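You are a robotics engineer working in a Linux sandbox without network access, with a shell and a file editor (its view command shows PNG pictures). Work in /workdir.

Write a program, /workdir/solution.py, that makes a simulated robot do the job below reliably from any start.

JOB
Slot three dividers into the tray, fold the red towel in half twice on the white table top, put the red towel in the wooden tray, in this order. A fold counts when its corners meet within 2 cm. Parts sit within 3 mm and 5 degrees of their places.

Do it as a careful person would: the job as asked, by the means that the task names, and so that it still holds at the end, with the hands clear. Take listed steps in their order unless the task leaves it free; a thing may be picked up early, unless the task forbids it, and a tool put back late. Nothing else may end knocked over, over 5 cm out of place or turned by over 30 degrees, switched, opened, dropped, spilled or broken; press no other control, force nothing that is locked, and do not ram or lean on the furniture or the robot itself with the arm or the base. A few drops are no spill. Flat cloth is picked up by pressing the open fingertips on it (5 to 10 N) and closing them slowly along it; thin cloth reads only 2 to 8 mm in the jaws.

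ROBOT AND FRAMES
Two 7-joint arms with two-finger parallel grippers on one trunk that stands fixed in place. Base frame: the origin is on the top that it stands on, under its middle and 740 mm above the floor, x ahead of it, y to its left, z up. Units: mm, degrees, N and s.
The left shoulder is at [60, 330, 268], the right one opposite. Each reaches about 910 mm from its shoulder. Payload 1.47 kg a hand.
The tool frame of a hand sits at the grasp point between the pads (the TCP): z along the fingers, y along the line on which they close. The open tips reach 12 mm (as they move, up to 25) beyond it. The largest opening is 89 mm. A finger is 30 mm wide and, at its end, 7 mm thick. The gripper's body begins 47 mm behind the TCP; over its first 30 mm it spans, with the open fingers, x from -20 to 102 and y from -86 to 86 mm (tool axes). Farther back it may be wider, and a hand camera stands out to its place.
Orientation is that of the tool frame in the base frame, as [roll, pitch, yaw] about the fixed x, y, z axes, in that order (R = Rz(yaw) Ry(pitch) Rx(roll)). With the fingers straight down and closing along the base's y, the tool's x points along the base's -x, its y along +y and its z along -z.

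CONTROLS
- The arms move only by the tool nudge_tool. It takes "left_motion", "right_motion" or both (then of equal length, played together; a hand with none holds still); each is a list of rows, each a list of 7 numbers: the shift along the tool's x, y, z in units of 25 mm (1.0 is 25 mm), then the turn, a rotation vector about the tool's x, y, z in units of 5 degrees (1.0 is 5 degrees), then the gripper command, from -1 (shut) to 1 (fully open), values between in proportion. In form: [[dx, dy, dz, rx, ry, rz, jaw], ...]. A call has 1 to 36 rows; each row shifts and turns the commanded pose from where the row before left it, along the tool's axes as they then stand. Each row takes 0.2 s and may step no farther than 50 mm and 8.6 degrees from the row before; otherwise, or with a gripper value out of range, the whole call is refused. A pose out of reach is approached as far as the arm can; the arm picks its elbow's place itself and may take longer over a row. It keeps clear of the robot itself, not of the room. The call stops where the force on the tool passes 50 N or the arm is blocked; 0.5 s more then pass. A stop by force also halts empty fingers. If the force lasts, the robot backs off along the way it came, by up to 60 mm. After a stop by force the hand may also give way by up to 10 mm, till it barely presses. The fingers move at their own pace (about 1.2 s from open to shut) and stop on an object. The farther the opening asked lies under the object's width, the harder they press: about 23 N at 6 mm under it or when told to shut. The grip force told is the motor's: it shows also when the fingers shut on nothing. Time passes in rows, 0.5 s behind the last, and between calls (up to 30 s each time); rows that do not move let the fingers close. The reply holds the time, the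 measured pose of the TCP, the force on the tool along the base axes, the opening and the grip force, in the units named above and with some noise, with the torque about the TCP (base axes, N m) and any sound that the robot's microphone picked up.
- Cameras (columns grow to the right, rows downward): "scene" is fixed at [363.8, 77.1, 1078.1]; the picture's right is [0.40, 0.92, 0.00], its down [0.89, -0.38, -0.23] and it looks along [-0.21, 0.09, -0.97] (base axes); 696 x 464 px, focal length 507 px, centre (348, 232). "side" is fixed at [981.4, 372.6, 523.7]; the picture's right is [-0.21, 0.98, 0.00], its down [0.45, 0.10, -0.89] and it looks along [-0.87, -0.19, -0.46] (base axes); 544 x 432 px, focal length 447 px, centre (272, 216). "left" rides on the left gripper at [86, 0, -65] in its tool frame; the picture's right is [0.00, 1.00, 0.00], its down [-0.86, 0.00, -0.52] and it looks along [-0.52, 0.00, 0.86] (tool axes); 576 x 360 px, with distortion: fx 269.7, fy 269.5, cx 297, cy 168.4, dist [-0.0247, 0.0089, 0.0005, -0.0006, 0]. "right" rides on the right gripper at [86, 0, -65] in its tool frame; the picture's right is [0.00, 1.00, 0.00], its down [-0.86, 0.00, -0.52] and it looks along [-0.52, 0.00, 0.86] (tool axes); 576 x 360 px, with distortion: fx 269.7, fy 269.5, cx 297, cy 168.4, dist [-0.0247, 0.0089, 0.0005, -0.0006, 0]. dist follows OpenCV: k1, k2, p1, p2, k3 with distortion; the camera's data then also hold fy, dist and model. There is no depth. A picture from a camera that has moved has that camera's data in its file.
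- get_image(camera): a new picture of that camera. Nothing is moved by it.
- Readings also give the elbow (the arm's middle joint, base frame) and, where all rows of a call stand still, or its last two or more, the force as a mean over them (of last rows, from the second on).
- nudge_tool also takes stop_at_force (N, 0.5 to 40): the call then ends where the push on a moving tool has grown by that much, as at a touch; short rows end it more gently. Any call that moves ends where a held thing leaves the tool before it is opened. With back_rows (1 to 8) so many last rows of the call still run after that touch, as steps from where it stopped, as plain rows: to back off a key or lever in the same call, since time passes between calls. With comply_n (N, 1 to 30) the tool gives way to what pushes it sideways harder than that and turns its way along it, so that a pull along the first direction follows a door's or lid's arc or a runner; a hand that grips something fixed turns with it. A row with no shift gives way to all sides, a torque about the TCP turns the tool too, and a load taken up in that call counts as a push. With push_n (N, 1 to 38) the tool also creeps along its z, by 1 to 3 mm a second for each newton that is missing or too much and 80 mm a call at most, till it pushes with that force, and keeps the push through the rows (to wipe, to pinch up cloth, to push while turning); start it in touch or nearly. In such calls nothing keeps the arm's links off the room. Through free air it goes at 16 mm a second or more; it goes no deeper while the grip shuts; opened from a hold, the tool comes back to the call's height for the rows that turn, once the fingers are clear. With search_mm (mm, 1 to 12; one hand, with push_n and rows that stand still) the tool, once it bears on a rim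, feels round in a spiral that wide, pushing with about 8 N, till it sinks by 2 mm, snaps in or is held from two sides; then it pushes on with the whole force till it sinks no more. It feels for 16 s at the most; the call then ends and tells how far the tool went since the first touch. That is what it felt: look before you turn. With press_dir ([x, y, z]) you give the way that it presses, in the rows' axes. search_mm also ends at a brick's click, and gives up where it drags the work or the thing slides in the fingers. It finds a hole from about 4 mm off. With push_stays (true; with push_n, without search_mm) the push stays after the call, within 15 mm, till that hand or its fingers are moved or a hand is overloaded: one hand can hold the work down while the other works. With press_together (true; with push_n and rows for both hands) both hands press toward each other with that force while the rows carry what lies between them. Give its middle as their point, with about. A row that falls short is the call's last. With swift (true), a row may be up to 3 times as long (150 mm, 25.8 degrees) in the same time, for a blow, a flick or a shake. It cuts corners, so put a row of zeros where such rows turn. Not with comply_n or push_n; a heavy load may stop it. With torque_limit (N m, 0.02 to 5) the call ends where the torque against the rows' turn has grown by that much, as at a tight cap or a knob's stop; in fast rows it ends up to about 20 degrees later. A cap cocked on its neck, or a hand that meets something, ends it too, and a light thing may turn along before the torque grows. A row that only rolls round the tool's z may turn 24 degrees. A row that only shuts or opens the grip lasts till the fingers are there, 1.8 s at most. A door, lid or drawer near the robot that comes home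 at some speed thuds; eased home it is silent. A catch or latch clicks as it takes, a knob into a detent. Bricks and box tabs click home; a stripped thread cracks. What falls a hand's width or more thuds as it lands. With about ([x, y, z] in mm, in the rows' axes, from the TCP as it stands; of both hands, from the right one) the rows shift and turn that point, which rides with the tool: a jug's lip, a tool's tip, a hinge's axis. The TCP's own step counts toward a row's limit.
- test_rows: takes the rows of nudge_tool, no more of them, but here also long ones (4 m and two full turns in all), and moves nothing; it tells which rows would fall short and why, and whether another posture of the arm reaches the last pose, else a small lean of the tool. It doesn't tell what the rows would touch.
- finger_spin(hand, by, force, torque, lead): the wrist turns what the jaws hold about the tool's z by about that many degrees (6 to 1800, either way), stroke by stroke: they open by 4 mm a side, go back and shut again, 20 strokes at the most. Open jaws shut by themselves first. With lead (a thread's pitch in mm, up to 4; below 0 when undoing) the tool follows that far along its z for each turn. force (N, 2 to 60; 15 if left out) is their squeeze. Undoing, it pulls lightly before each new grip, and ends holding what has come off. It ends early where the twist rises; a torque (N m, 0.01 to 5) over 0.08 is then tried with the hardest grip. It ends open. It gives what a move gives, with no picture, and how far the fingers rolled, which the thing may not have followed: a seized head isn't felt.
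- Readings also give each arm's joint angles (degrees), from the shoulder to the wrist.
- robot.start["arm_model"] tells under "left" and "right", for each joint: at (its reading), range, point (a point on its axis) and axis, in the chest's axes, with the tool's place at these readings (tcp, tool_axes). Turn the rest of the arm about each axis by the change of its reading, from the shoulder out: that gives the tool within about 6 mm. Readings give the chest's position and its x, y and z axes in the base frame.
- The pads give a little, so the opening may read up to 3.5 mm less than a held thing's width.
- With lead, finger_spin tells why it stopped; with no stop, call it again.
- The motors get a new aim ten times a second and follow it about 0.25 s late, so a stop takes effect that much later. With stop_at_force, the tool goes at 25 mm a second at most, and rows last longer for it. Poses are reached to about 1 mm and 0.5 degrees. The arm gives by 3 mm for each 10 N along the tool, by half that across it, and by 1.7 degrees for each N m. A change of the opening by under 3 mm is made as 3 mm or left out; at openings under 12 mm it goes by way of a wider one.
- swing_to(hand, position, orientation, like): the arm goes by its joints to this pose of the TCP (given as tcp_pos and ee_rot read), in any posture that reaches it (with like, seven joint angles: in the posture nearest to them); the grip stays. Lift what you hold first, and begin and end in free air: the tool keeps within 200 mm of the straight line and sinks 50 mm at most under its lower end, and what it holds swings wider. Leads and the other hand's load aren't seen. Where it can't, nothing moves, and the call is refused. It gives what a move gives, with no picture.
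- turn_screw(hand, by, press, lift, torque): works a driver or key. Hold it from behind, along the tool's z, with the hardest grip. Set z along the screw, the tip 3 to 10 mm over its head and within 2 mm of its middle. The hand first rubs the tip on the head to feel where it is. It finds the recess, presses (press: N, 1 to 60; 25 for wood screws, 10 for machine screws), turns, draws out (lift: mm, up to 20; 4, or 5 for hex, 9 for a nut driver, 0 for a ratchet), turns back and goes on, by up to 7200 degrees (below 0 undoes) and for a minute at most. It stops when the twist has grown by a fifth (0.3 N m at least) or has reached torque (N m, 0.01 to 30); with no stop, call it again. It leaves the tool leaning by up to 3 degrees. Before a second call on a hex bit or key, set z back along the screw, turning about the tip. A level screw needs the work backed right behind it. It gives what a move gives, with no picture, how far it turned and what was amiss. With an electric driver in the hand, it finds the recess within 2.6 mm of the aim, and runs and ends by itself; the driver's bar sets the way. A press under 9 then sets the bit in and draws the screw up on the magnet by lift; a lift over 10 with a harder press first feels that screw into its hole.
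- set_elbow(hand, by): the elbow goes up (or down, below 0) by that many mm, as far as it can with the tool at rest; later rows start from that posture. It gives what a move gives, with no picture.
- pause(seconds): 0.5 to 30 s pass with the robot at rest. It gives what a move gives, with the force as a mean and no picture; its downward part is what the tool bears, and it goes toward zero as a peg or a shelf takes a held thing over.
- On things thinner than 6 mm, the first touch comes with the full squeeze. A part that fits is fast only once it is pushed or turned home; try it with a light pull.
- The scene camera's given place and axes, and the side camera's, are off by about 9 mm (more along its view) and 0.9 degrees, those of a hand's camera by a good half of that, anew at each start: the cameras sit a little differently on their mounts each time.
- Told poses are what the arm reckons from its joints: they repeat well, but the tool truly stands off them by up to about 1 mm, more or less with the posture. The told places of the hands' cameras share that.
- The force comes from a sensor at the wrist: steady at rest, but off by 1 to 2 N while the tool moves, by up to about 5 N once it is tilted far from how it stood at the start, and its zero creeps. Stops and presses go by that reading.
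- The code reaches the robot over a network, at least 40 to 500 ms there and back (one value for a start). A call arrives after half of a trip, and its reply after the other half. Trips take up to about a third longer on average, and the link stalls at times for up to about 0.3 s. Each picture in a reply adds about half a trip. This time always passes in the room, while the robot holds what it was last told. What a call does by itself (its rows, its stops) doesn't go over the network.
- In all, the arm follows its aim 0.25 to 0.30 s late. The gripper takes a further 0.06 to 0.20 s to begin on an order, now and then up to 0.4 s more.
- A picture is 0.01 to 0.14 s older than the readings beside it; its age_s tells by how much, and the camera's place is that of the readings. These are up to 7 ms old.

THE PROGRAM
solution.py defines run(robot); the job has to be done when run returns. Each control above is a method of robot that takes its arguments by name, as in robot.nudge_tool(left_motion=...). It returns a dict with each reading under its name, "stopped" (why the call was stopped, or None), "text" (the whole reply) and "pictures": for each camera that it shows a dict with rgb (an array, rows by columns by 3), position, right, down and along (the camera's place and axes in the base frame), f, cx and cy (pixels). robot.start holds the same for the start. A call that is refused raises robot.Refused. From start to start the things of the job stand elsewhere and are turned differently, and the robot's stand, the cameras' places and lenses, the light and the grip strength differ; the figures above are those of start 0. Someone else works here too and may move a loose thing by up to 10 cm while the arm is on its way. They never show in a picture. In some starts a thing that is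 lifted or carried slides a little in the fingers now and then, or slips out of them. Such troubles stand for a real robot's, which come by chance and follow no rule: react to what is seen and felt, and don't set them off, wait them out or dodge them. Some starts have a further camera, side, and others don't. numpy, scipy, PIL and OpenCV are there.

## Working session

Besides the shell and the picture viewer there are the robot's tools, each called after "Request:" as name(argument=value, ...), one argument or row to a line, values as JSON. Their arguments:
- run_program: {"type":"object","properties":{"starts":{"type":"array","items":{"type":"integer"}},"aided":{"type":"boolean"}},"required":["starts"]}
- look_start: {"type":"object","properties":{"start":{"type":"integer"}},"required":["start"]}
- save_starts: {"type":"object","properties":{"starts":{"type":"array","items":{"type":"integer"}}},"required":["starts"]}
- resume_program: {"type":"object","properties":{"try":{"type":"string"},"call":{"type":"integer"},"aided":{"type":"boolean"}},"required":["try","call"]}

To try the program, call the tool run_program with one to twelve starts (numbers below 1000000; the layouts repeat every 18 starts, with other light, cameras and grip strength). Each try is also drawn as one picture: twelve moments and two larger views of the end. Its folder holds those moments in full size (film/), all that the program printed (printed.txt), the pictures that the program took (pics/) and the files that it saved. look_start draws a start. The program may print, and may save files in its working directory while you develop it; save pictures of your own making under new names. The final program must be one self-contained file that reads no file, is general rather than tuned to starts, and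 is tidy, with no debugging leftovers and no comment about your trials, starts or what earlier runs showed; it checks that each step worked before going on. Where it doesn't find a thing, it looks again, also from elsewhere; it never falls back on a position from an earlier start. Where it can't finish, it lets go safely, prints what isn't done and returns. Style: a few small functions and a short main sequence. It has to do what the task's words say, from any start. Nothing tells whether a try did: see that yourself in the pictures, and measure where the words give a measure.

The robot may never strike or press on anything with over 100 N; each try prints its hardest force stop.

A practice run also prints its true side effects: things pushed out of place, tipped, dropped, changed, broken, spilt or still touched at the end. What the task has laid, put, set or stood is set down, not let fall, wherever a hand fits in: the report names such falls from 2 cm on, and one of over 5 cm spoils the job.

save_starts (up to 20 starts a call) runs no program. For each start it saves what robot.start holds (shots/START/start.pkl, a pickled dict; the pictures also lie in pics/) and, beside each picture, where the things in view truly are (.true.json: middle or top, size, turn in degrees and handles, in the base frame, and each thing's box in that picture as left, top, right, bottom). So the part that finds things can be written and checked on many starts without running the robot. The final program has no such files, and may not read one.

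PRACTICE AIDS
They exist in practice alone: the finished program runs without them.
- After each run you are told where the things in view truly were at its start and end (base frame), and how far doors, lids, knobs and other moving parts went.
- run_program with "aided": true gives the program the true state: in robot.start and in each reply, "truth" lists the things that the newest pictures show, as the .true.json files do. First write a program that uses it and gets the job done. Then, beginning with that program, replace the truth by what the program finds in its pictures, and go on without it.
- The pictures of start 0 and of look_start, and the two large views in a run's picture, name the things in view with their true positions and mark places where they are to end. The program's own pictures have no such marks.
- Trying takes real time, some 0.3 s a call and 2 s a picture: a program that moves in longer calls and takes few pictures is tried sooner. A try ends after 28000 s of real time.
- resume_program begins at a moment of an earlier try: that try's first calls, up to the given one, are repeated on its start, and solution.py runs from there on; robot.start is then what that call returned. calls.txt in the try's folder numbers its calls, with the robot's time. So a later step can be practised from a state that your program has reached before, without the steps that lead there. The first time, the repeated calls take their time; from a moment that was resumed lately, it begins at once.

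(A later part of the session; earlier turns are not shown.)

```bash
cd /workdir; cat dev/tow.py
```

```text
# ---------------------------------------------------------------- handling the towel
# `side` is 1 where the tray stands on the left and -1 where it stands on the right.
MIDDLE = 150.       # of the free part of the table, toward the tray


def abreast(x, middle, span, z, splay=85.):
    return {hand: [x, middle + SIDE[hand] * span / 2, z, SIDE[hand] * splay] for hand in HANDS}


def carry(rig, waypoints, step=14.):
    """Move the hands that hold the towel through waypoints."""
    for goals in waypoints:
        need(rig.move(goals, step) and all(map(rig.holds, goals)), 'the towel slipped or was out of reach')


def pinch(rig, spots, span, force, toward=(0., 0.), roll=0., most=OPEN):
    """Press open fingertips on the cloth and close them along it; `spots` gives x, y, heading and maybe pitch for each hand."""
    def at(z):
        return {hand: np.r_[spot[:2], z, np.r_[spot[2:], 0][:2], roll * np.dot(toward, unit(spot[2] + 90))] for hand, spot in spots.items()}

    for hand in spots:
        rig.jaw[hand] = span
        rig.swing(hand, at(120)[hand])
    need(rig.move(at(48), 25), 'the hand did not reach the towel')
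    rig.move(at(8), 4, stop_at_force=4)
    rig.grip(dict.fromkeys(spots, span), 4, push_n=force)
    if rig.grip(dict.fromkeys(spots, 0), 13, np.multiply(toward, span / 2 - 2), 1.3 * roll, push_n=force):
        rig.grip(dict.fromkeys(spots, 0), 3, push_n=force)
    show(rig, 'closed') #D
    for _ in range(3):
        jammed = [hand for hand in spots if rig.read(hand, 'gripper_width') > most]
        if jammed:
            rig.move({hand: rig.pose(hand) + [0, 0, 3, 0, 0, 0] for hand in jammed})
            rig.grip(dict.fromkeys(jammed, 23), 3, np.multiply(toward, 6))
            rig.grip(dict.fromkeys(jammed, 23), 3, push_n=force)
            rig.grip(dict.fromkeys(jammed, 0), 6, np.multiply(toward, -5), push_n=force)
            show(rig, 'again') #D
    rig.move({hand: np.r_[rig.pose(hand)[:2], pose[2:5]] for hand, pose in at(48).items()}, 8)
    show(rig, 'pinched') #D
    return all(map(rig.holds, spots))


def stretch(rig, middle, span, most, height):
    """Lift the towel with both hands and part them until it is taut; gives their distance."""
    def pull():
        return (rig.read('right', 'wrist_force')[1] - rig.read('left', 'wrist_force')[1]) / 2

    carry(rig, [abreast(350, middle, span, height)], 25)
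    slack = pull()
    while span < most and pull() < slack + .8:
        span += 6
        carry(rig, [abreast(350, middle, span, height)])
    show(rig, f'taut {span}') #D
    return span - 6


def find_towel(rig, side):
    """A point well inside the towel, wherever it lies."""
    near, far = HANDS[::side]
    for hand, spot in ((near, [400, 150 * side]), (near, [330, 520 * side]), (far, [400, -250 * side])):
        rig.park(OTHER[hand])
        try:
            outline = np.float32(towel_outline(rig.look(hand, spot, 450), 12))
        except Setback:
            continue
        spots = [p for p in grid(np.arange(0, 560, 10), np.arange(-700, 700, 10)).reshape(-1, 2) if np.linalg.norm(p - SHOULDER[near]) > 210]
        return max(spots, key=lambda p: cv2.pointPolygonTest(outline, p, True))
    raise Setback('the towel is not in view')


def take_up(rig, side):
    """Get the towel into one hand, from any state."""
    near, far = HANDS[::side]
    if len(rig.holders()) == 2:
        back = max(0, min(rig.pose(hand)[0] for hand in HANDS) - 320)
        rig.move({hand: rig.pose(hand) - np.eye(6)[0] * back for hand in HANDS}, 20)
        rig.grip({far: OPEN})
    for hand in (far, near):
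        rig.shift(hand, max(180, rig.pose(hand)[2]))
    if rig.holders():
        return
    xy = find_towel(rig, side)
    heading = bearing(xy - SHOULDER[near])
    rig.park(far)
    rig.swing(near, [*xy, 130, heading])
    for z in (52, 42):
        rig.grip({near: 50})
        rig.move({near: [*xy, z, heading]}, 15)
        rig.grip({near: 0})
        show(rig, 'heap') #D
        if rig.holds(near):
            return
    need(pinch(rig, {near: [*xy, heading]}, 70, 8), 'the towel was not caught')


def hang(rig, hand, axis, twisted=0.):
    carry(rig, [{hand: [*axis, 690, bearing(axis - SHOULDER[hand]) + twisted, 20]}], 30)


def take_lowest(rig, hand, axis, misses):
    """Take the lowest tip of the hanging towel between the pads; gives its height, or None."""
    def view(heading, height):
        rig.swing(hand, [*(axis + 170 * unit(heading)), height, heading, -60])
        return rig.picture(hand)

    headings, twists = SIDE[hand] * np.array([97, 76, 55]), np.roll([0, 65, -65, 30, -30], -2 * misses)
    hang(rig, OTHER[hand], axis, twists[0] * SIDE[hand])
    pic = view(headings[1], 360)
    rays = hanging_tips(pic)
    if not len(rays):
        return None
    height = pic.position[2] + rays[0, 2] / np.linalg.norm(rays[0, :2]) * np.linalg.norm(axis - pic.position[:2])
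    for i, widest in enumerate((33, 48, 48)):
        if i:
            hang(rig, OTHER[hand], axis, twists[i] * SIDE[hand])
            rig.call('pause', seconds=3.)
        found = lowest_tip([view(heading, np.clip(height + 75, 260, 500)) for heading in headings], axis)
        log('lowest', found) #D
        if found:
            tip, ahead = found[0], unit(headings)[0]
            widths = np.where((tip[0] + 340 * ahead < 570) & (tip[0] + 200 * ahead > 275), found[1], 99)
            if min(widths) < widest:
                break
    if not found:
        return None
    heading = headings[np.argmin(widths)]
    rig.move({hand: [*(tip[:2] + 90 * unit(heading)), tip[2] + 10, heading, -90]})
    rig.move({hand: [*(tip[:2] + 5 * unit(heading)), tip[2] + 10, heading, -90]}, 25)
    rig.grip({hand: 0})
    rig.shift(hand, tip[2] + 40, 20)
    show(rig, 'air') #D
    return tip[2] if rig.holds(hand) else None


def take_diagonal(rig, side):
    """Pass the towel from hand to hand by its lowest tip until two opposite corners are held."""
    axis, misses = np.array([310, 70 * side]), 0
    for _ in range(8):
        need(rig.holders(), 'the towel slipped')
        holder = rig.holders()[0]
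        helper = OTHER[holder]
        rig.grip({helper: OPEN})
        rig.park(helper)
        rig.shift(holder, max(250, rig.pose(holder)[2]))
        height = take_lowest(rig, helper, axis, misses)
        if height is None:
            misses += 1
            continue
        length = 690 - height
        log('length', length) #D
        if length > 495:
            return
        rig.move(abreast(340, axis[1], length - 20, 450), 30)
        rig.move({holder: [340, axis[1] + SIDE[holder] * .35 * length, 450 - .3 * length, 85 * SIDE[holder]],
                  helper: [340, axis[1] - SIDE[holder] * .35 * length, 450 + .3 * length, 85 * SIDE[helper]]}, 30)
        if rig.holds(helper):
            rig.grip({holder: OPEN})
    raise Setback('two opposite corners were not caught')


def free_corner(rig, hand):
    """The tip that lies farthest out on the table beside a hand that holds the towel's diagonal, or None."""
    x, y = rig.pose(hand)[:2]
    near = [tip for tip, _ in tips(towel_outline(rig.picture(hand))) if tip[0] > x + 40 and 110 < abs(tip[1] - y) < 265]
    return max(near, key=lambda tip: tip[0], default=None)


def take_edge(rig, side):
    """From the diagonal, lay a third corner out and take it, so that a short edge is held; gives each hand's corner."""
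    middle = 140 * side
    span = stretch(rig, middle, 490, 545, 400)
    carry(rig, [abreast(x, middle, span, z) for x, z in ((545, 295), (300, 165), (260, 125))], 16)
    spots = {hand: spot for hand in HANDS if (spot := free_corner(rig, hand)) is not None}
    log('spots', spots) #D
    need(spots, 'no third corner lay free')
    keeper = max(spots, key=lambda hand: spots[hand][0])
    taker, spot = OTHER[keeper], spots[keeper]
    rig.move({taker: [215 + 45 * side * SIDE[taker], middle + SIDE[taker] * 175, 70, 85 * SIDE[taker]]}, 20)
    rig.grip({taker: 45})
    rig.shift(taker, 170)
    for opening, force, flaw in ((40, 7, 1.3), (46, 9, 1.7), (52, 10, 1.7)):
        corner = corner_near(rig.look(taker, spot + [10, 0], 240, 0, 15), spot, taker)
        log('corner', corner) #D
        need(corner.flaw < flaw, 'no third corner lay free')
        spot, heading = corner.point, corner.inward + 180 + 45 * SIDE[taker]
        inset = np.array([20, 10 + opening / 2]) + .7 * max(0, corner.gap - 5)
        if pinch(rig, {taker: [*(spot + quadrant(heading) @ (inset * [-1, SIDE[taker]])), heading]}, opening, force):
            return {taker: corner.name, keeper: corner.name ^ 1}
    raise Setback('the third corner was not caught')


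def let_go(rig, middle):
    rig.grip(dict.fromkeys(HANDS, 60))
    rig.move(abreast(280, middle, 420, 260, 45))


def lay_out(rig, middle):
    """Lay the towel, held by a short edge, flat on the table by drawing it backward."""
    carry(rig, [abreast(350, middle, 200, 200, 70)], 25)
    span = stretch(rig, middle, 246, 318, 480)
    need(span < 312, 'a long edge was taken for a short one')
    carry(rig, [abreast(550, middle, span, 462)], 20)
    rig.call('pause', seconds=1.5)
    truth(rig, 'curtain') #D
    carry(rig, [abreast(x, middle, span, z, 80) for x, z in ((400, 340), (190, 70))], 28)
    let_go(rig, middle)


def front_end(rig, hand, pic, middle):
    """How far ahead the laid towel reaches, counting a part that hangs over the table's edge."""
    def front(pic):
        outline = towel_outline(pic)
        return outline[np.abs(outline[:, 1] - middle) < 25, 0].max(initial=0)

    x = front(pic)
    beyond = pick(pic.colour[0], pic.project(lifted(grid([x + 20], middle + np.arange(-60, 60, 10)), 0)))
    log('front', x, np.median(beyond)) #D
    if np.median(beyond) > -.4 or x > 490:
        return x
    seeming = np.clip(front(rig.look(hand, [x + 155, middle], 115, 0, -25)) - x, 0, 100)
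    log('seeming', seeming) #D
    return x + 115 * seeming / (155 - seeming) - 7


def first_fold(rig, side, names):
    """Pinch the middles of both long edges, lift the towel so that its halves hang together, and lay it down."""
    near, far = HANDS[::side]
    middle = MIDDLE * side
    rig.park(far)
    pic = rig.look(near, [460, middle], 450, 0, 14)
    centre, heading, width = long_edges(towel_outline(pic), 270, 415)
    log('edges', centre, heading, width) #D
    need(abs(width - SHORT) < 14, 'the towel did not lie flat')
    ways = quadrant(heading)
    centre += ways[:, 0] * (front_end(rig, near, pic, centre[1] + 150 * ways[1, 0]) - centre[0] - LONG / 2)
    stripes = {hand: stripe_near(pic, centre + ways[:, 1] * SIDE[hand] * (width / 2 - 22), heading) for hand in HANDS}
    spots = {hand: [*(stripe + ways[:, 0] * (4 if names[hand] > 1 else -4)), heading + 90 * SIDE[hand]] for hand, stripe in stripes.items()}
    log('spots', centre, spots) #D
    need(abs((stripes[near] - stripes[far]) @ ways[:, 0]) < 15, 'the towel did not lie flat')
    rig.swing(near, abreast(280, middle, 420, 260, 45)[near])
    need(pinch(rig, spots, 46, 8), 'the long edges were not caught')
    span = stretch(rig, middle, 265, 300, 270)
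    carry(rig, [abreast(515, middle, span, 250)])
    rig.call('pause', seconds=2.)
    truth(rig, 'double') #D
    carry(rig, [abreast(x, middle, span, z) for x, z in ((295, 130), (220, 40))])
    let_go(rig, middle)


def second_fold(rig, side):
    """Pinch both ends of the doubled towel's far edge and lay that edge on the near one."""
    near, far = HANDS[::side]
    out, inset, pitch, tilt = {near: -1, far: 1}, {near: 8, far: 40}, {near: 0, far: -10}, {near: .5, far: 1}
    rig.park(far)
    outline = towel_outline(rig.look(near, [380, MIDDLE * side], 360), 3)
    centre, heading, size, filled = rectangle(outline)
    log('rect', centre, heading, size, filled) #D
    need(np.all(np.abs(size - [LONG / 2, SHORT + 5]) < [11, 18]) and filled > .95, 'the first fold was not true')
    ends = {hand: outer_corner(outline, np.diag([out[hand], -side])) for hand in out}
    spots = {hand: [*(ends[hand] + [-inset[hand] * out[hand], 23 * side]), 90 - 90 * out[hand], pitch[hand]] for hand in out}
    need(pinch(rig, spots, 52, 7, (0, side), 3, 7.5), 'the doubled edge was not caught')
    span, reach = rig.pose(far)[0] - rig.pose(near)[0], ends[far][0] - rig.pose(far)[0]
    bite = np.mean([(rig.pose(hand)[1] - ends[hand][1]) * side for hand in out])
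    aim = {near: np.array([208., 190 * side]), far: np.array([208. + span, 190 * side])}

    def at(short, z, roll=0):
        return {hand: [*(aim[hand] - [0, short * side]), z, 90 - 90 * out[hand], pitch[hand], -roll * side * out[hand] * tilt[hand]] for hand in out}

    carry(rig, [at(180, 95), at(200, 162), at(162, 135), at(100, 85)])
    seen = {hand: outer_corner(towel_outline(rig.picture(hand)), np.diag([out[hand], side])) for hand in out}
    log('seen', seen, 'bite', bite) #D
    need(abs(seen[far][1] - aim[far][1]) < 60, 'the doubled towel did not lie flat')
    aim = {far: seen[far] - [reach, 0], near: np.array([seen[far][0] - reach - span, seen[near][1]])}
    carry(rig, [at(bite + 16, 58, 15), at(bite - 8, 38, 25)], 8)
    rig.grip(dict.fromkeys(HANDS, 30), 3)
    rig.move(at(bite - 12, 85, 10), 10)
    rig.move(at(90, 220))
    rig.park(far)


def see_packet(rig, hand, spot, z, heading=0.):
    """The twice folded towel as seen from above a spot."""
    pic = rig.look(hand, spot + 62 * unit(heading), 340, heading)
    centre, heading, size, filled = rectangle(towel_outline(pic, z))
    log('packet', centre, heading, size, filled) #D
    return pic, centre, heading, size


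def smooth_corner(rig, side, name):
    """Stroke the edge that the fingers have turned back flat again; gives the middle of the folded towel."""
    hand, centre = HANDS[::side][0], np.array([320, 125 * side])
    for inside, behind, tip in ((55, 64, 9), (12, 45, 7.5), (None, 0, 0)):
        pic, centre, heading, size = see_packet(rig, hand, centre, 6)
        ways = quadrant(heading) * [1, side]
        corner, short = corner_stack(pic, ways, name, 9)
        log('stack', corner, short) #D
        if inside is None:
            return centre
        rig.jaw[hand] = 0
        rig.swing(hand, [*(corner - ways @ [inside, behind]), 100, heading])
        rig.grip({hand: 0})
        for across, z, step in ((-behind, 25.5 + tip, 16), (40, 25.5 + tip, 8), (40, 80, 20)):
            rig.move({hand: [*(corner + ways @ [-inside, across]), z, heading]}, step)


def fold_towel(rig, side):
    """Fold the towel twice on the table; gives its middle and the name of the corner that lies on top."""
    take_up(rig, side)
    take_diagonal(rig, side)
    names = take_edge(rig, side)
    log('names', names) #D
    lay_out(rig, MIDDLE * side)
    first_fold(rig, side, names)
    second_fold(rig, side)
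    top = names[HANDS[::side][1]]
    return smooth_corner(rig, side, top), top


def stow_towel(rig, tray, centre, name):
    """Take the folded towel by the end that has no corners and draw it in over the tray's front, so that it trails flat."""
    side = int(np.sign(tray.middle[1]))
    hand, place, ahead = HANDS[::side][0], tray.middle - 52 * unit(tray.heading), heading_near(tray.heading, 0)
    _, centre, heading, size = see_packet(rig, hand, centre, 6)
    spot = centre - (size[0] / 2 - 27) * unit(heading)
    need(pinch(rig, {hand: [*spot, heading + 90 * side]}, 64, 7, unit(heading), 3), 'the folded towel was not caught')

    def at(x, z):
        return {hand: [*(place + x * unit(ahead)), z, ahead + 90 * side]}

    front = (tray.middle - place) @ unit(ahead) + 230
    carry(rig, [{hand: [*(spot + x * unit(heading)), z, heading + 90 * side]} for x, z in ((40, 130), (130, 260))])
    truth(rig, 'hanging') #D
    carry(rig, [{hand: [place[0] + front, 300 * side, 300, 90 * side]}, at(front, 300), at(front, 232)], 20)
    truth(rig, 'ready') #D
    carry(rig, [at(55, 175), at(-25, 105), at(-84, 50)], 12)
    truth(rig, 'laid') #D
    rig.grip({hand: 36}, 3)
    rig.move(at(-84, 130), 14)
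    pic, centre, heading, size = see_packet(rig, hand, place, 12, 90 * side)
    log('stack', *corner_stack(pic, quadrant(heading) * [1, side], name, 15)) #D
```

```bash
cd /workdir; cat dev/dv.py dev/div.py
```

```text
# ---------------------------------------------------------------- seeing the tray and the dividers
TRAY, DIVIDER = box(374, 215, 40), np.r_[box(198, 6, 40), box(190, 6, 48)]
SLOTS = (147.5, 112.5, 77.5)                          # from the tray's middle
Tray = namedtuple('Tray', 'middle heading')           # the heading leads toward the slots
Divider = namedtuple('Divider', 'middle axes share')  # axes: length, thickness and height, as of a tool that holds its faces
Hold = namedtuple('Hold', 'hand offset pitch by_edges')


def best_patch(pic, image, z, spot, reach, sizes, pull=0.):
    """Contrast, middle, heading and width of the level rectangle that stands out most; `pull` favours one through `spot`."""
    s = np.arange(-reach, reach + 1, 2.)
    plan = np.float32(np.nan_to_num(pick(image, pic.project(lifted(spot + grid(s, s), z))), nan=.3))
    found = []
    for heading in range(-90, 90, 2):
        turned = cv2.warpAffine(plan, cv2.getRotationMatrix2D((reach / 2, reach / 2), -heading, 1), plan.shape)
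        for size in sizes:
            cells = np.int32(size)[::-1] // 4 * 2 + 1
            inner, outer = (cv2.boxFilter(turned, -1, n, normalize=False) for n in (cells, cells + 10))
            contrast = inner / cells.prod() - (outer - inner) / ((cells + 10).prod() - cells.prod())
            i, j = np.unravel_index(np.argmax(contrast - pull * np.abs(s)), plan.shape)
            found.append((contrast[i, j] - pull * abs(s[j]), contrast[i, j], spot + quadrant(heading) @ s[[i, j]], heading, size[1]))
    return max(found, key=lambda patch: patch[0])[1:]


def see_tray(pic, known=None):
    """The tray in a picture, or None. Its slots lie at the end with the pale ribs, or at the same end as known."""
    spot = known.middle if known else pic.hit([[297, 168]], 40)[0, :2]
    contrast, middle, heading, _ = best_patch(pic, pic.brown, 40, spot, 380 if known else 520, [(376, 216)])
    log('tray', contrast, middle, heading) #D
    if contrast < .4:
        return None
    outline = along(outline_of(pic, TRAY, np.r_[middle, 20], turn([0, 0, heading])), 3)

    def model(q):
        return pic.project(np.r_[q[:2], 20] + outline @ turn([0, 0, q[2]]).T)

    q, _ = fit_edges([(-cv2.blur(pic.brown, (3, 3)), model)], np.r_[middle, heading], (14, 5), .05, .1)
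    q, share = fit_edges([(pic.gray, model)], q, (3, 1.5), .05, 4)
    log('rim', np.round(q, 2).tolist(), share) #D
    if known:
        return Tray(q[:2], heading_near(q[2], known.heading))
    ribs = grid(np.arange(66, 160, 2), [-95, -92, 92, 95])
    lights = [pick(pic.colour[0], pic.project(lifted(q[:2] + ribs @ quadrant(q[2] + end).T, 38))) for end in (0, 180)]
    ripples = [np.nan_to_num(np.diff(light, axis=0)).std() for light in lights]
    log('ribs', ripples) #D
    return Tray(q[:2], q[2] + 180 * np.argmax(ripples))


def fit_divider(pics, middle, axes, reaches, prior, shine=0.):
    """Refine a divider's place on its outline; `prior` holds back its shift, its turn and how much thicker it may look.

    `shine` lets brightness count beside colour, for a dark background.
    """
    def model(pic):
        outline = along(outline_of(pic, DIVIDER, middle, axes), 3, 5)
        return lambda q: pic.project(middle + (q[:3] + outline * [1, 1 + q[6] / 6, 1] @ turn(q[3:6]).T) @ axes.T)

    images = [-np.minimum(pic.pale, 1 if not shine else .7) - shine * pic.gray / np.percentile(pic.gray, 90) for pic in pics]
    for reach in reaches:
        q, share = fit_edges(list(zip(images, map(model, pics))), np.zeros(7), [reach], np.array(prior), .08)
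        middle, axes = middle + axes @ q[:3], axes @ turn(q[3:6])
    return Divider(middle, axes, share)


def in_slot(tray, slot):
    """A divider as it sits in a slot, its length pointing away from the robot."""
    heading = heading_near(tray.heading + 90, 90 * np.sign(tray.middle[1]))
    return Divider(np.r_[tray.middle + slot * unit(tray.heading), 30], attitude(heading), 1.)


def is_seated(pic, place):
    """Whether a divider's top edge shows all along a slot, and no farther."""
    x = np.arange(-106, 107.)
    top = pick(pic.pale, pic.project(place.middle + lifted(grid(x, np.arange(-3, 4)), -24) @ place.axes.T)).max(1) > .2
    log('seated', top[np.abs(x) < 92].mean(), x[top].min(initial=0), x[top].max(initial=0)) #D
    return top[np.abs(x) < 92].mean() > .9 and top[np.abs(x) > 101].sum() < 3


def spot_divider(pic, spot, reach, seated, pull=0.):
    """Rough middle, heading and width of a divider that isn't one of the seated ones, or None."""
    image = np.clip(pic.pale / .6, 0, 1)
    for middle, axes, _ in seated:
        cv2.fillConvexPoly(image, cv2.convexHull(np.int32(pic.project(middle + box(204, 12, 52) @ axes.T))), 0)
    contrast, *patch = best_patch(pic, image, 30, spot, reach, ((214, 7), (214, 20), (200, 34), (182, 44)), pull)
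    log('spot', contrast, *patch) #D
    return patch if contrast > .35 else None


def held_divider(pic, tcp, axes, hold):
    """The divider in the fingers, from its edges and the front end that the hand's own camera sees."""
    x, axes = np.arange(10, 88, .5), axes @ turn([0, -hold.pitch, 0])
    middle, bottom = (20, 23) if hold.by_edges else (25, 49)
    strip = pick(pic.pale, pic.project(tcp + lifted(grid(x, [-1, 0, 1]), bottom) @ axes.T)).mean(1)
    end = x[np.argmax(np.cumsum(np.clip(np.nan_to_num(strip), 0, .6) - .25))]
    return fit_divider([pic], tcp + axes @ [end - 99, 0, middle], axes @ turn([90 * hold.by_edges, 0, 0]), (8, 4, 2), [.02, .1, .1, 1, .1, .1, 30], 2)


# ---------------------------------------------------------------- handling the dividers
# `side` is 1 where the tray stands on the left and -1 where it stands on the right.
CARRY = 200.    # height at which a divider clears all things, even if it hangs askew


def lookouts(rig, side):
    """Pictures from high up that cover the table between them."""
    near, far = HANDS[::side]
    for hand, x, y in ((near, 390, -40), (near, 380, 330), (near, 330, 620), (near, 520, 100), (far, 390, -330)):
        rig.stand_clear(OTHER[hand])
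        yield rig.look(hand, [x, y * side], 450)


def find_tray(rig):
    for x in (400, 330, 480):
        for hand in HANDS:
            tray = see_tray(rig.look(hand, [x, 480 * SIDE[hand]], 500))
            if tray:
                return see_tray(rig.look(hand, tray.middle + [0, 60 * SIDE[hand]], 420, 90 * SIDE[hand])) or tray
    raise Setback('the tray is not in view')


def inspect_tray(rig, tray):
    """The tray as it stands now, the dividers that are seated in it by their slots, and the picture."""
    side = int(np.sign(tray.middle[1]))
    for height in (330, 450, 330, 330):
        above = in_slot(tray, SLOTS[1]).middle + in_slot(tray, 0).axes @ [60, 0, 0]
        pic = rig.look(HANDS[::side][0], above, height, 90 * side)
        seen = see_tray(pic, tray)
        if seen and np.linalg.norm(seen.middle - tray.middle) < 25:
            return seen, {slot: in_slot(seen, slot) for slot in SLOTS if is_seated(pic, in_slot(seen, slot))}, pic
        tray = seen or find_tray(rig)
    raise Setback('the tray is not in view')


def pose_for(hold, middle, axes):
    """The tool's pose that holds a divider that way; `axes` are the divider's length, the way between the fingers and the way along them."""
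    return pose_of(hold.hand, middle + axes @ [hold.offset, 0, -20 if hold.by_edges else -25], axes @ turn([0, hold.pitch, 0]))


def best_grasp(side, divider):
    """How to take a divider, and the tool's pose for it: by its edges if it lies flat, else by its faces."""
    by_edges, found = abs(divider.axes[2, 1]) > .7, []
    hands, down = HANDS[::-side if by_edges else side], divider.axes[:, 1 if by_edges else 2]
    for (offset, pitch), hand, way in product(((30, 0), (60, 0), (80, -20)), hands, (1, -1)):
        x, z, hold = divider.axes[:, 0] * way, down * -np.sign(down[2]), Hold(hand, offset, pitch, by_edges)
        pose = pose_for(hold, divider.middle, np.c_[x, np.cross(z, x), z])
        wrist, camera = backed(pose, 180)[:2], pose[:2] + 105 * x[:2]
        own, twist = wrist - SHOULDER[hand], abs(wrap(pose[3] - bearing(wrist - SHOULDER[hand])))
        room = min(0, np.hypot(*own) - 215, 700 - np.hypot(*own), np.linalg.norm(wrist - SHOULDER[OTHER[hand]]) - 148, 2 * (145 - twist),
                   np.hypot(*wrist) - 140, max(wrist[0] - 65, wrist[1] * SIDE[hand]),
                   *[np.linalg.norm(point - post) - 105 for post in (0, *SHOULDER.values()) for point in (camera, pose[:2])])
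        found.append((hands.index(hand) + offset / 100 - pitch / 10 + twist / 1000 - room, hold, pose))
    return min(found, key=lambda grasp: grasp[0])[1:]


def locate_divider(rig, side, patch, seated):
    """Look at a divider from right above it, and from both sides too if it doesn't stand upright."""
    near, far = HANDS[::side]
    hand = near if np.linalg.norm(patch[0] - SHOULDER[near]) < 720 else far
    rig.stand_clear(OTHER[hand])

    def view(across):
        ahead = wrap(heading, 180) if np.linalg.norm(spot - SHOULDER[hand]) > 300 else heading_near(heading, bearing(spot - SHOULDER[hand]))
        return rig.look(hand, spot + quadrant(ahead) @ [30, across], 260, ahead, 20)

    for _ in range(3):
        spot, heading, _ = patch
        pic = view(0)
        patch = spot_divider(pic, spot, 260, seated, .004) or spot_divider(pic, spot, 260, seated)
        need(patch, 'a divider was lost from view')
        if np.linalg.norm(patch[0] - spot) < 12 and abs(wrap(patch[1] - heading, 180)) < 15:
            break
    spot, heading, width = patch
    if width < 25:
        return fit_divider([pic], np.r_[spot, 29], attitude(heading), (14, 7, 3, 2), [.02, .05, 3, 9, 3, .05, .1])
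    pics = [pic, view(70), view(-70)]
    fits = [fit_divider(pics, pic.hit(pic.project(np.r_[spot, 30]), z)[0], attitude(heading, 0, roll), (22, 12, 6, 3, 2), [.02] * 6 + [9])
            for z in (5, 30, 55) for roll in (-45, 0, 45, 90)]
    return max(fits, key=lambda fit: fit.share)


def backed(pose, distance):
    return np.r_[pose[:3] - distance * attitude(*pose[3:])[:, 2], pose[3:]]


def bring(rig, hand, *poses, arc=False):
    for pose in poses:
        need(rig.move({hand: pose}, 35, arc) and rig.holds(hand), 'a divider slipped or was out of reach')


def hand_over(rig, hold):
    """Pass a divider to the other hand, which takes it by its faces at the free end."""
    giver, taken = hold.hand, Hold(OTHER[hold.hand], 62, 0, False)
    rig.park(taken.hand)
    pose = pose_for(hold, np.array([310, 0, 150]), attitude(180, 0, 45 * hold.by_edges * SIDE[giver]))
    bring(rig, giver, [300, 0, CARRY, rig.pose(giver)[3], hold.pitch], pose)
    for _ in range(3):
        held = held_divider(rig.picture(giver), rig.read(giver, 'tcp_pos'), rig.axes(giver), hold)
        log('to hand over', held.middle, angles_of(held.axes), held.share); dv(rig) #D
        x, z = -held.axes[:, 0], held.axes[:, 2] * -np.sign(held.axes[2, 2])
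        pose = pose_for(taken, held.middle, np.c_[x, np.cross(z, x), z])
        rig.grip({taken.hand: 50})
        rig.swing(taken.hand, backed(pose, 80) + [40, 0, 0, 0, 0, 0])
        rig.move({taken.hand: backed(pose, 60)})
        if rig.move({taken.hand: pose}, 15, stop_at_force=8):
            rig.grip({taken.hand: 0})
        show(rig, 'handed') #D
        if rig.holds(taken.hand):
            withdraw(rig, giver, 70 if hold.by_edges else 40)
            return taken
        withdraw(rig, taken.hand, 50)
        need(rig.holds(giver), 'a divider slipped')
    raise Setback('a divider was missed by the other hand')


def withdraw(rig, hand, opening):
    """Open a hand and take it away from the other one."""
    rig.grip({hand: opening})
    rig.move({hand: backed(rig.pose(hand), 70)}, 25)
    rig.move({hand: [300, 160 * SIDE[hand], 300, rig.pose(hand)[3]]})
    rig.stand_clear(hand)


def fetch_divider(rig, side, pic, seated):
    """Get a divider that isn't seated into the hand on the tray's side, upright and held by its faces."""
    near, far = HANDS[::side]
    patches = (spot_divider(pic, pic.hit([[297, 168]], 30)[0, :2], 460, seated) for pic in chain([pic], lookouts(rig, side)))
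    patch = next(filter(None, patches), None)
    need(patch, 'no further divider is in view')
    divider = locate_divider(rig, side, patch, seated)
    hold, pose = best_grasp(side, divider)
    hand, width, opening = (hold.hand, 47, 64) if hold.by_edges else (hold.hand, 6, 26)
    log('divider', divider.middle, divider.share, hold, pose); dv(rig) #D
    rig.stand_clear(OTHER[hand])
    rig.jaw[hand] = opening
    rig.swing(hand, backed(pose, 90))
    need(rig.move({hand: backed(pose, 40)}, 25), 'a divider is out of reach')
    rig.move({hand: backed(pose, -3 * hold.by_edges)}, 5 if hold.by_edges else 12, stop_at_force=3 if hold.by_edges else 6)
    if hold.by_edges:
        rig.move({hand: backed(rig.pose(hand), 3)})
    rig.grip({hand: 0})
    show(rig, 'gripped') #D
    if abs(rig.read(hand, 'gripper_width') - width) > 4:
        rig.grip({hand: opening})
    rig.shift(hand, CARRY, 20)
    need(rig.holds(hand), 'a divider was missed')
    while hold.by_edges or hold.pitch or hold.hand == far:
        hold = hand_over(rig, hold)
    return hold


def insert_divider(rig, hold, tray, slot):
    """Lower the held divider into a slot; where it lands on a rim or rib, lift it, look again and try a little to the side."""
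    hand, side, lever = hold.hand, SIDE[hold.hand], 0
    if rig.pose(hand)[1] * side < 200:
        bring(rig, hand, [360, 220 * side, CARRY, 10 * side], arc=True)
    for along, across in ((0, 0), (0, 0), (1.5, 0), (0, 1.7), (0, -1.7), (3, 0), (1.5, 3), (1.5, -3)):
        for _ in range(3):
            place, known = in_slot(tray, slot), tray
            rig.swing(hand, [*(place.middle[:2] + 30 * place.axes[:2, 0]), CARRY, bearing(place.axes[:, 0]), 10])
            need(rig.holds(hand), 'a divider slipped')
            pic = rig.picture(hand)
            tray = see_tray(pic, known)
            need(tray, 'the tray was lost from view')
            if np.linalg.norm(tray.middle - known.middle) < 10:
                break
        tcp, axes, place = rig.read(hand, 'tcp_pos'), rig.axes(hand), in_slot(tray, slot)
        held = held_divider(pic, tcp, axes, hold)
        log('held', axes.T @ (held.middle - tcp), Rotation.from_matrix(axes.T @ held.axes).as_rotvec(degrees=True), held.share, 'place', place.middle); dv(rig, hand) #D
        need(held.share > .5 and (tcp - held.middle) @ held.axes[:, 2] > -41 and abs(held.axes[:, 0] @ axes[:, 2]) < .25, 'a divider slid in the fingers')
        back = place.axes @ held.axes.T
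        seat = place.middle + place.axes @ [-along * np.sign(lever), across, 0] + back @ (tcp - held.middle)
        above, below = (pose_of(hand, seat + [0, 0, z], back @ axes) for z in (44, -4))
        bring(rig, hand, above, above)
        log('above', rig.pose(hand) - above) #D
        before = rig.read(hand, 'wrist_torque')
        rig.move({hand: below}, 4, stop_at_force=10)
        lever = (rig.read(hand, 'wrist_torque') - before) @ place.axes[:, 1]
        show(rig, 'down %.1f lever %.2f' % (rig.pose(hand)[2] - seat[2], lever)) #D
        if rig.pose(hand)[2] < seat[2] + 8 or not rig.holds(hand):
            return rig.grip({hand: 22})
        rig.move({hand: above}, 15)
    raise Setback('a divider did not go into its slot')


def set_down(rig, hand, tray):
    """Stand a held divider on the tray's free floor, or else lower it to the table's middle, and let go."""
    if SIDE[hand] * tray.middle[1] > 0 and rig.read(hand, 'gripper_width') < 10:
        heading = heading_near(tray.heading, 0)
        pose = [*(tray.middle - 55 * unit(tray.heading) + 35 * unit(heading)), CARRY, heading]
    else:
        pose = [320, 120 * np.sign(tray.middle[1]), CARRY, -40 * SIDE[hand]]
    rig.shift(hand, CARRY)
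    rig.swing(hand, pose)
    if rig.holds(hand):
        rig.shift(hand, 20, 5, stop_at_force=6)
        show(rig, 'set down') #D
        rig.grip({hand: rig.read(hand, 'gripper_width') + 20})


def slot_dividers(rig, tray):
    """Fill the tray's slots; gives the tray as it stands then."""
    side = int(np.sign(tray.middle[1]))
    for _ in range(14):
        for hand in HANDS:
            if rig.pose(hand)[2] < 140:
                rig.shift(hand, 150, 20)
        rig.stand_clear(HANDS[::side][1])
        tray, seated, pic = inspect_tray(rig, tray)
        if len(seated) == len(SLOTS):
            return tray
        try:
            hold = fetch_divider(rig, side, pic, list(seated.values()))
            insert_divider(rig, hold, tray, next(slot for slot in SLOTS if slot not in seated))
        except Setback as setback:
            log('SETBACK', setback, rig.state['t'], _C[0]) #D
            for hand in rig.holders():
                set_down(rig, hand, tray)
    raise Setback('the dividers are not all in their slots')
```

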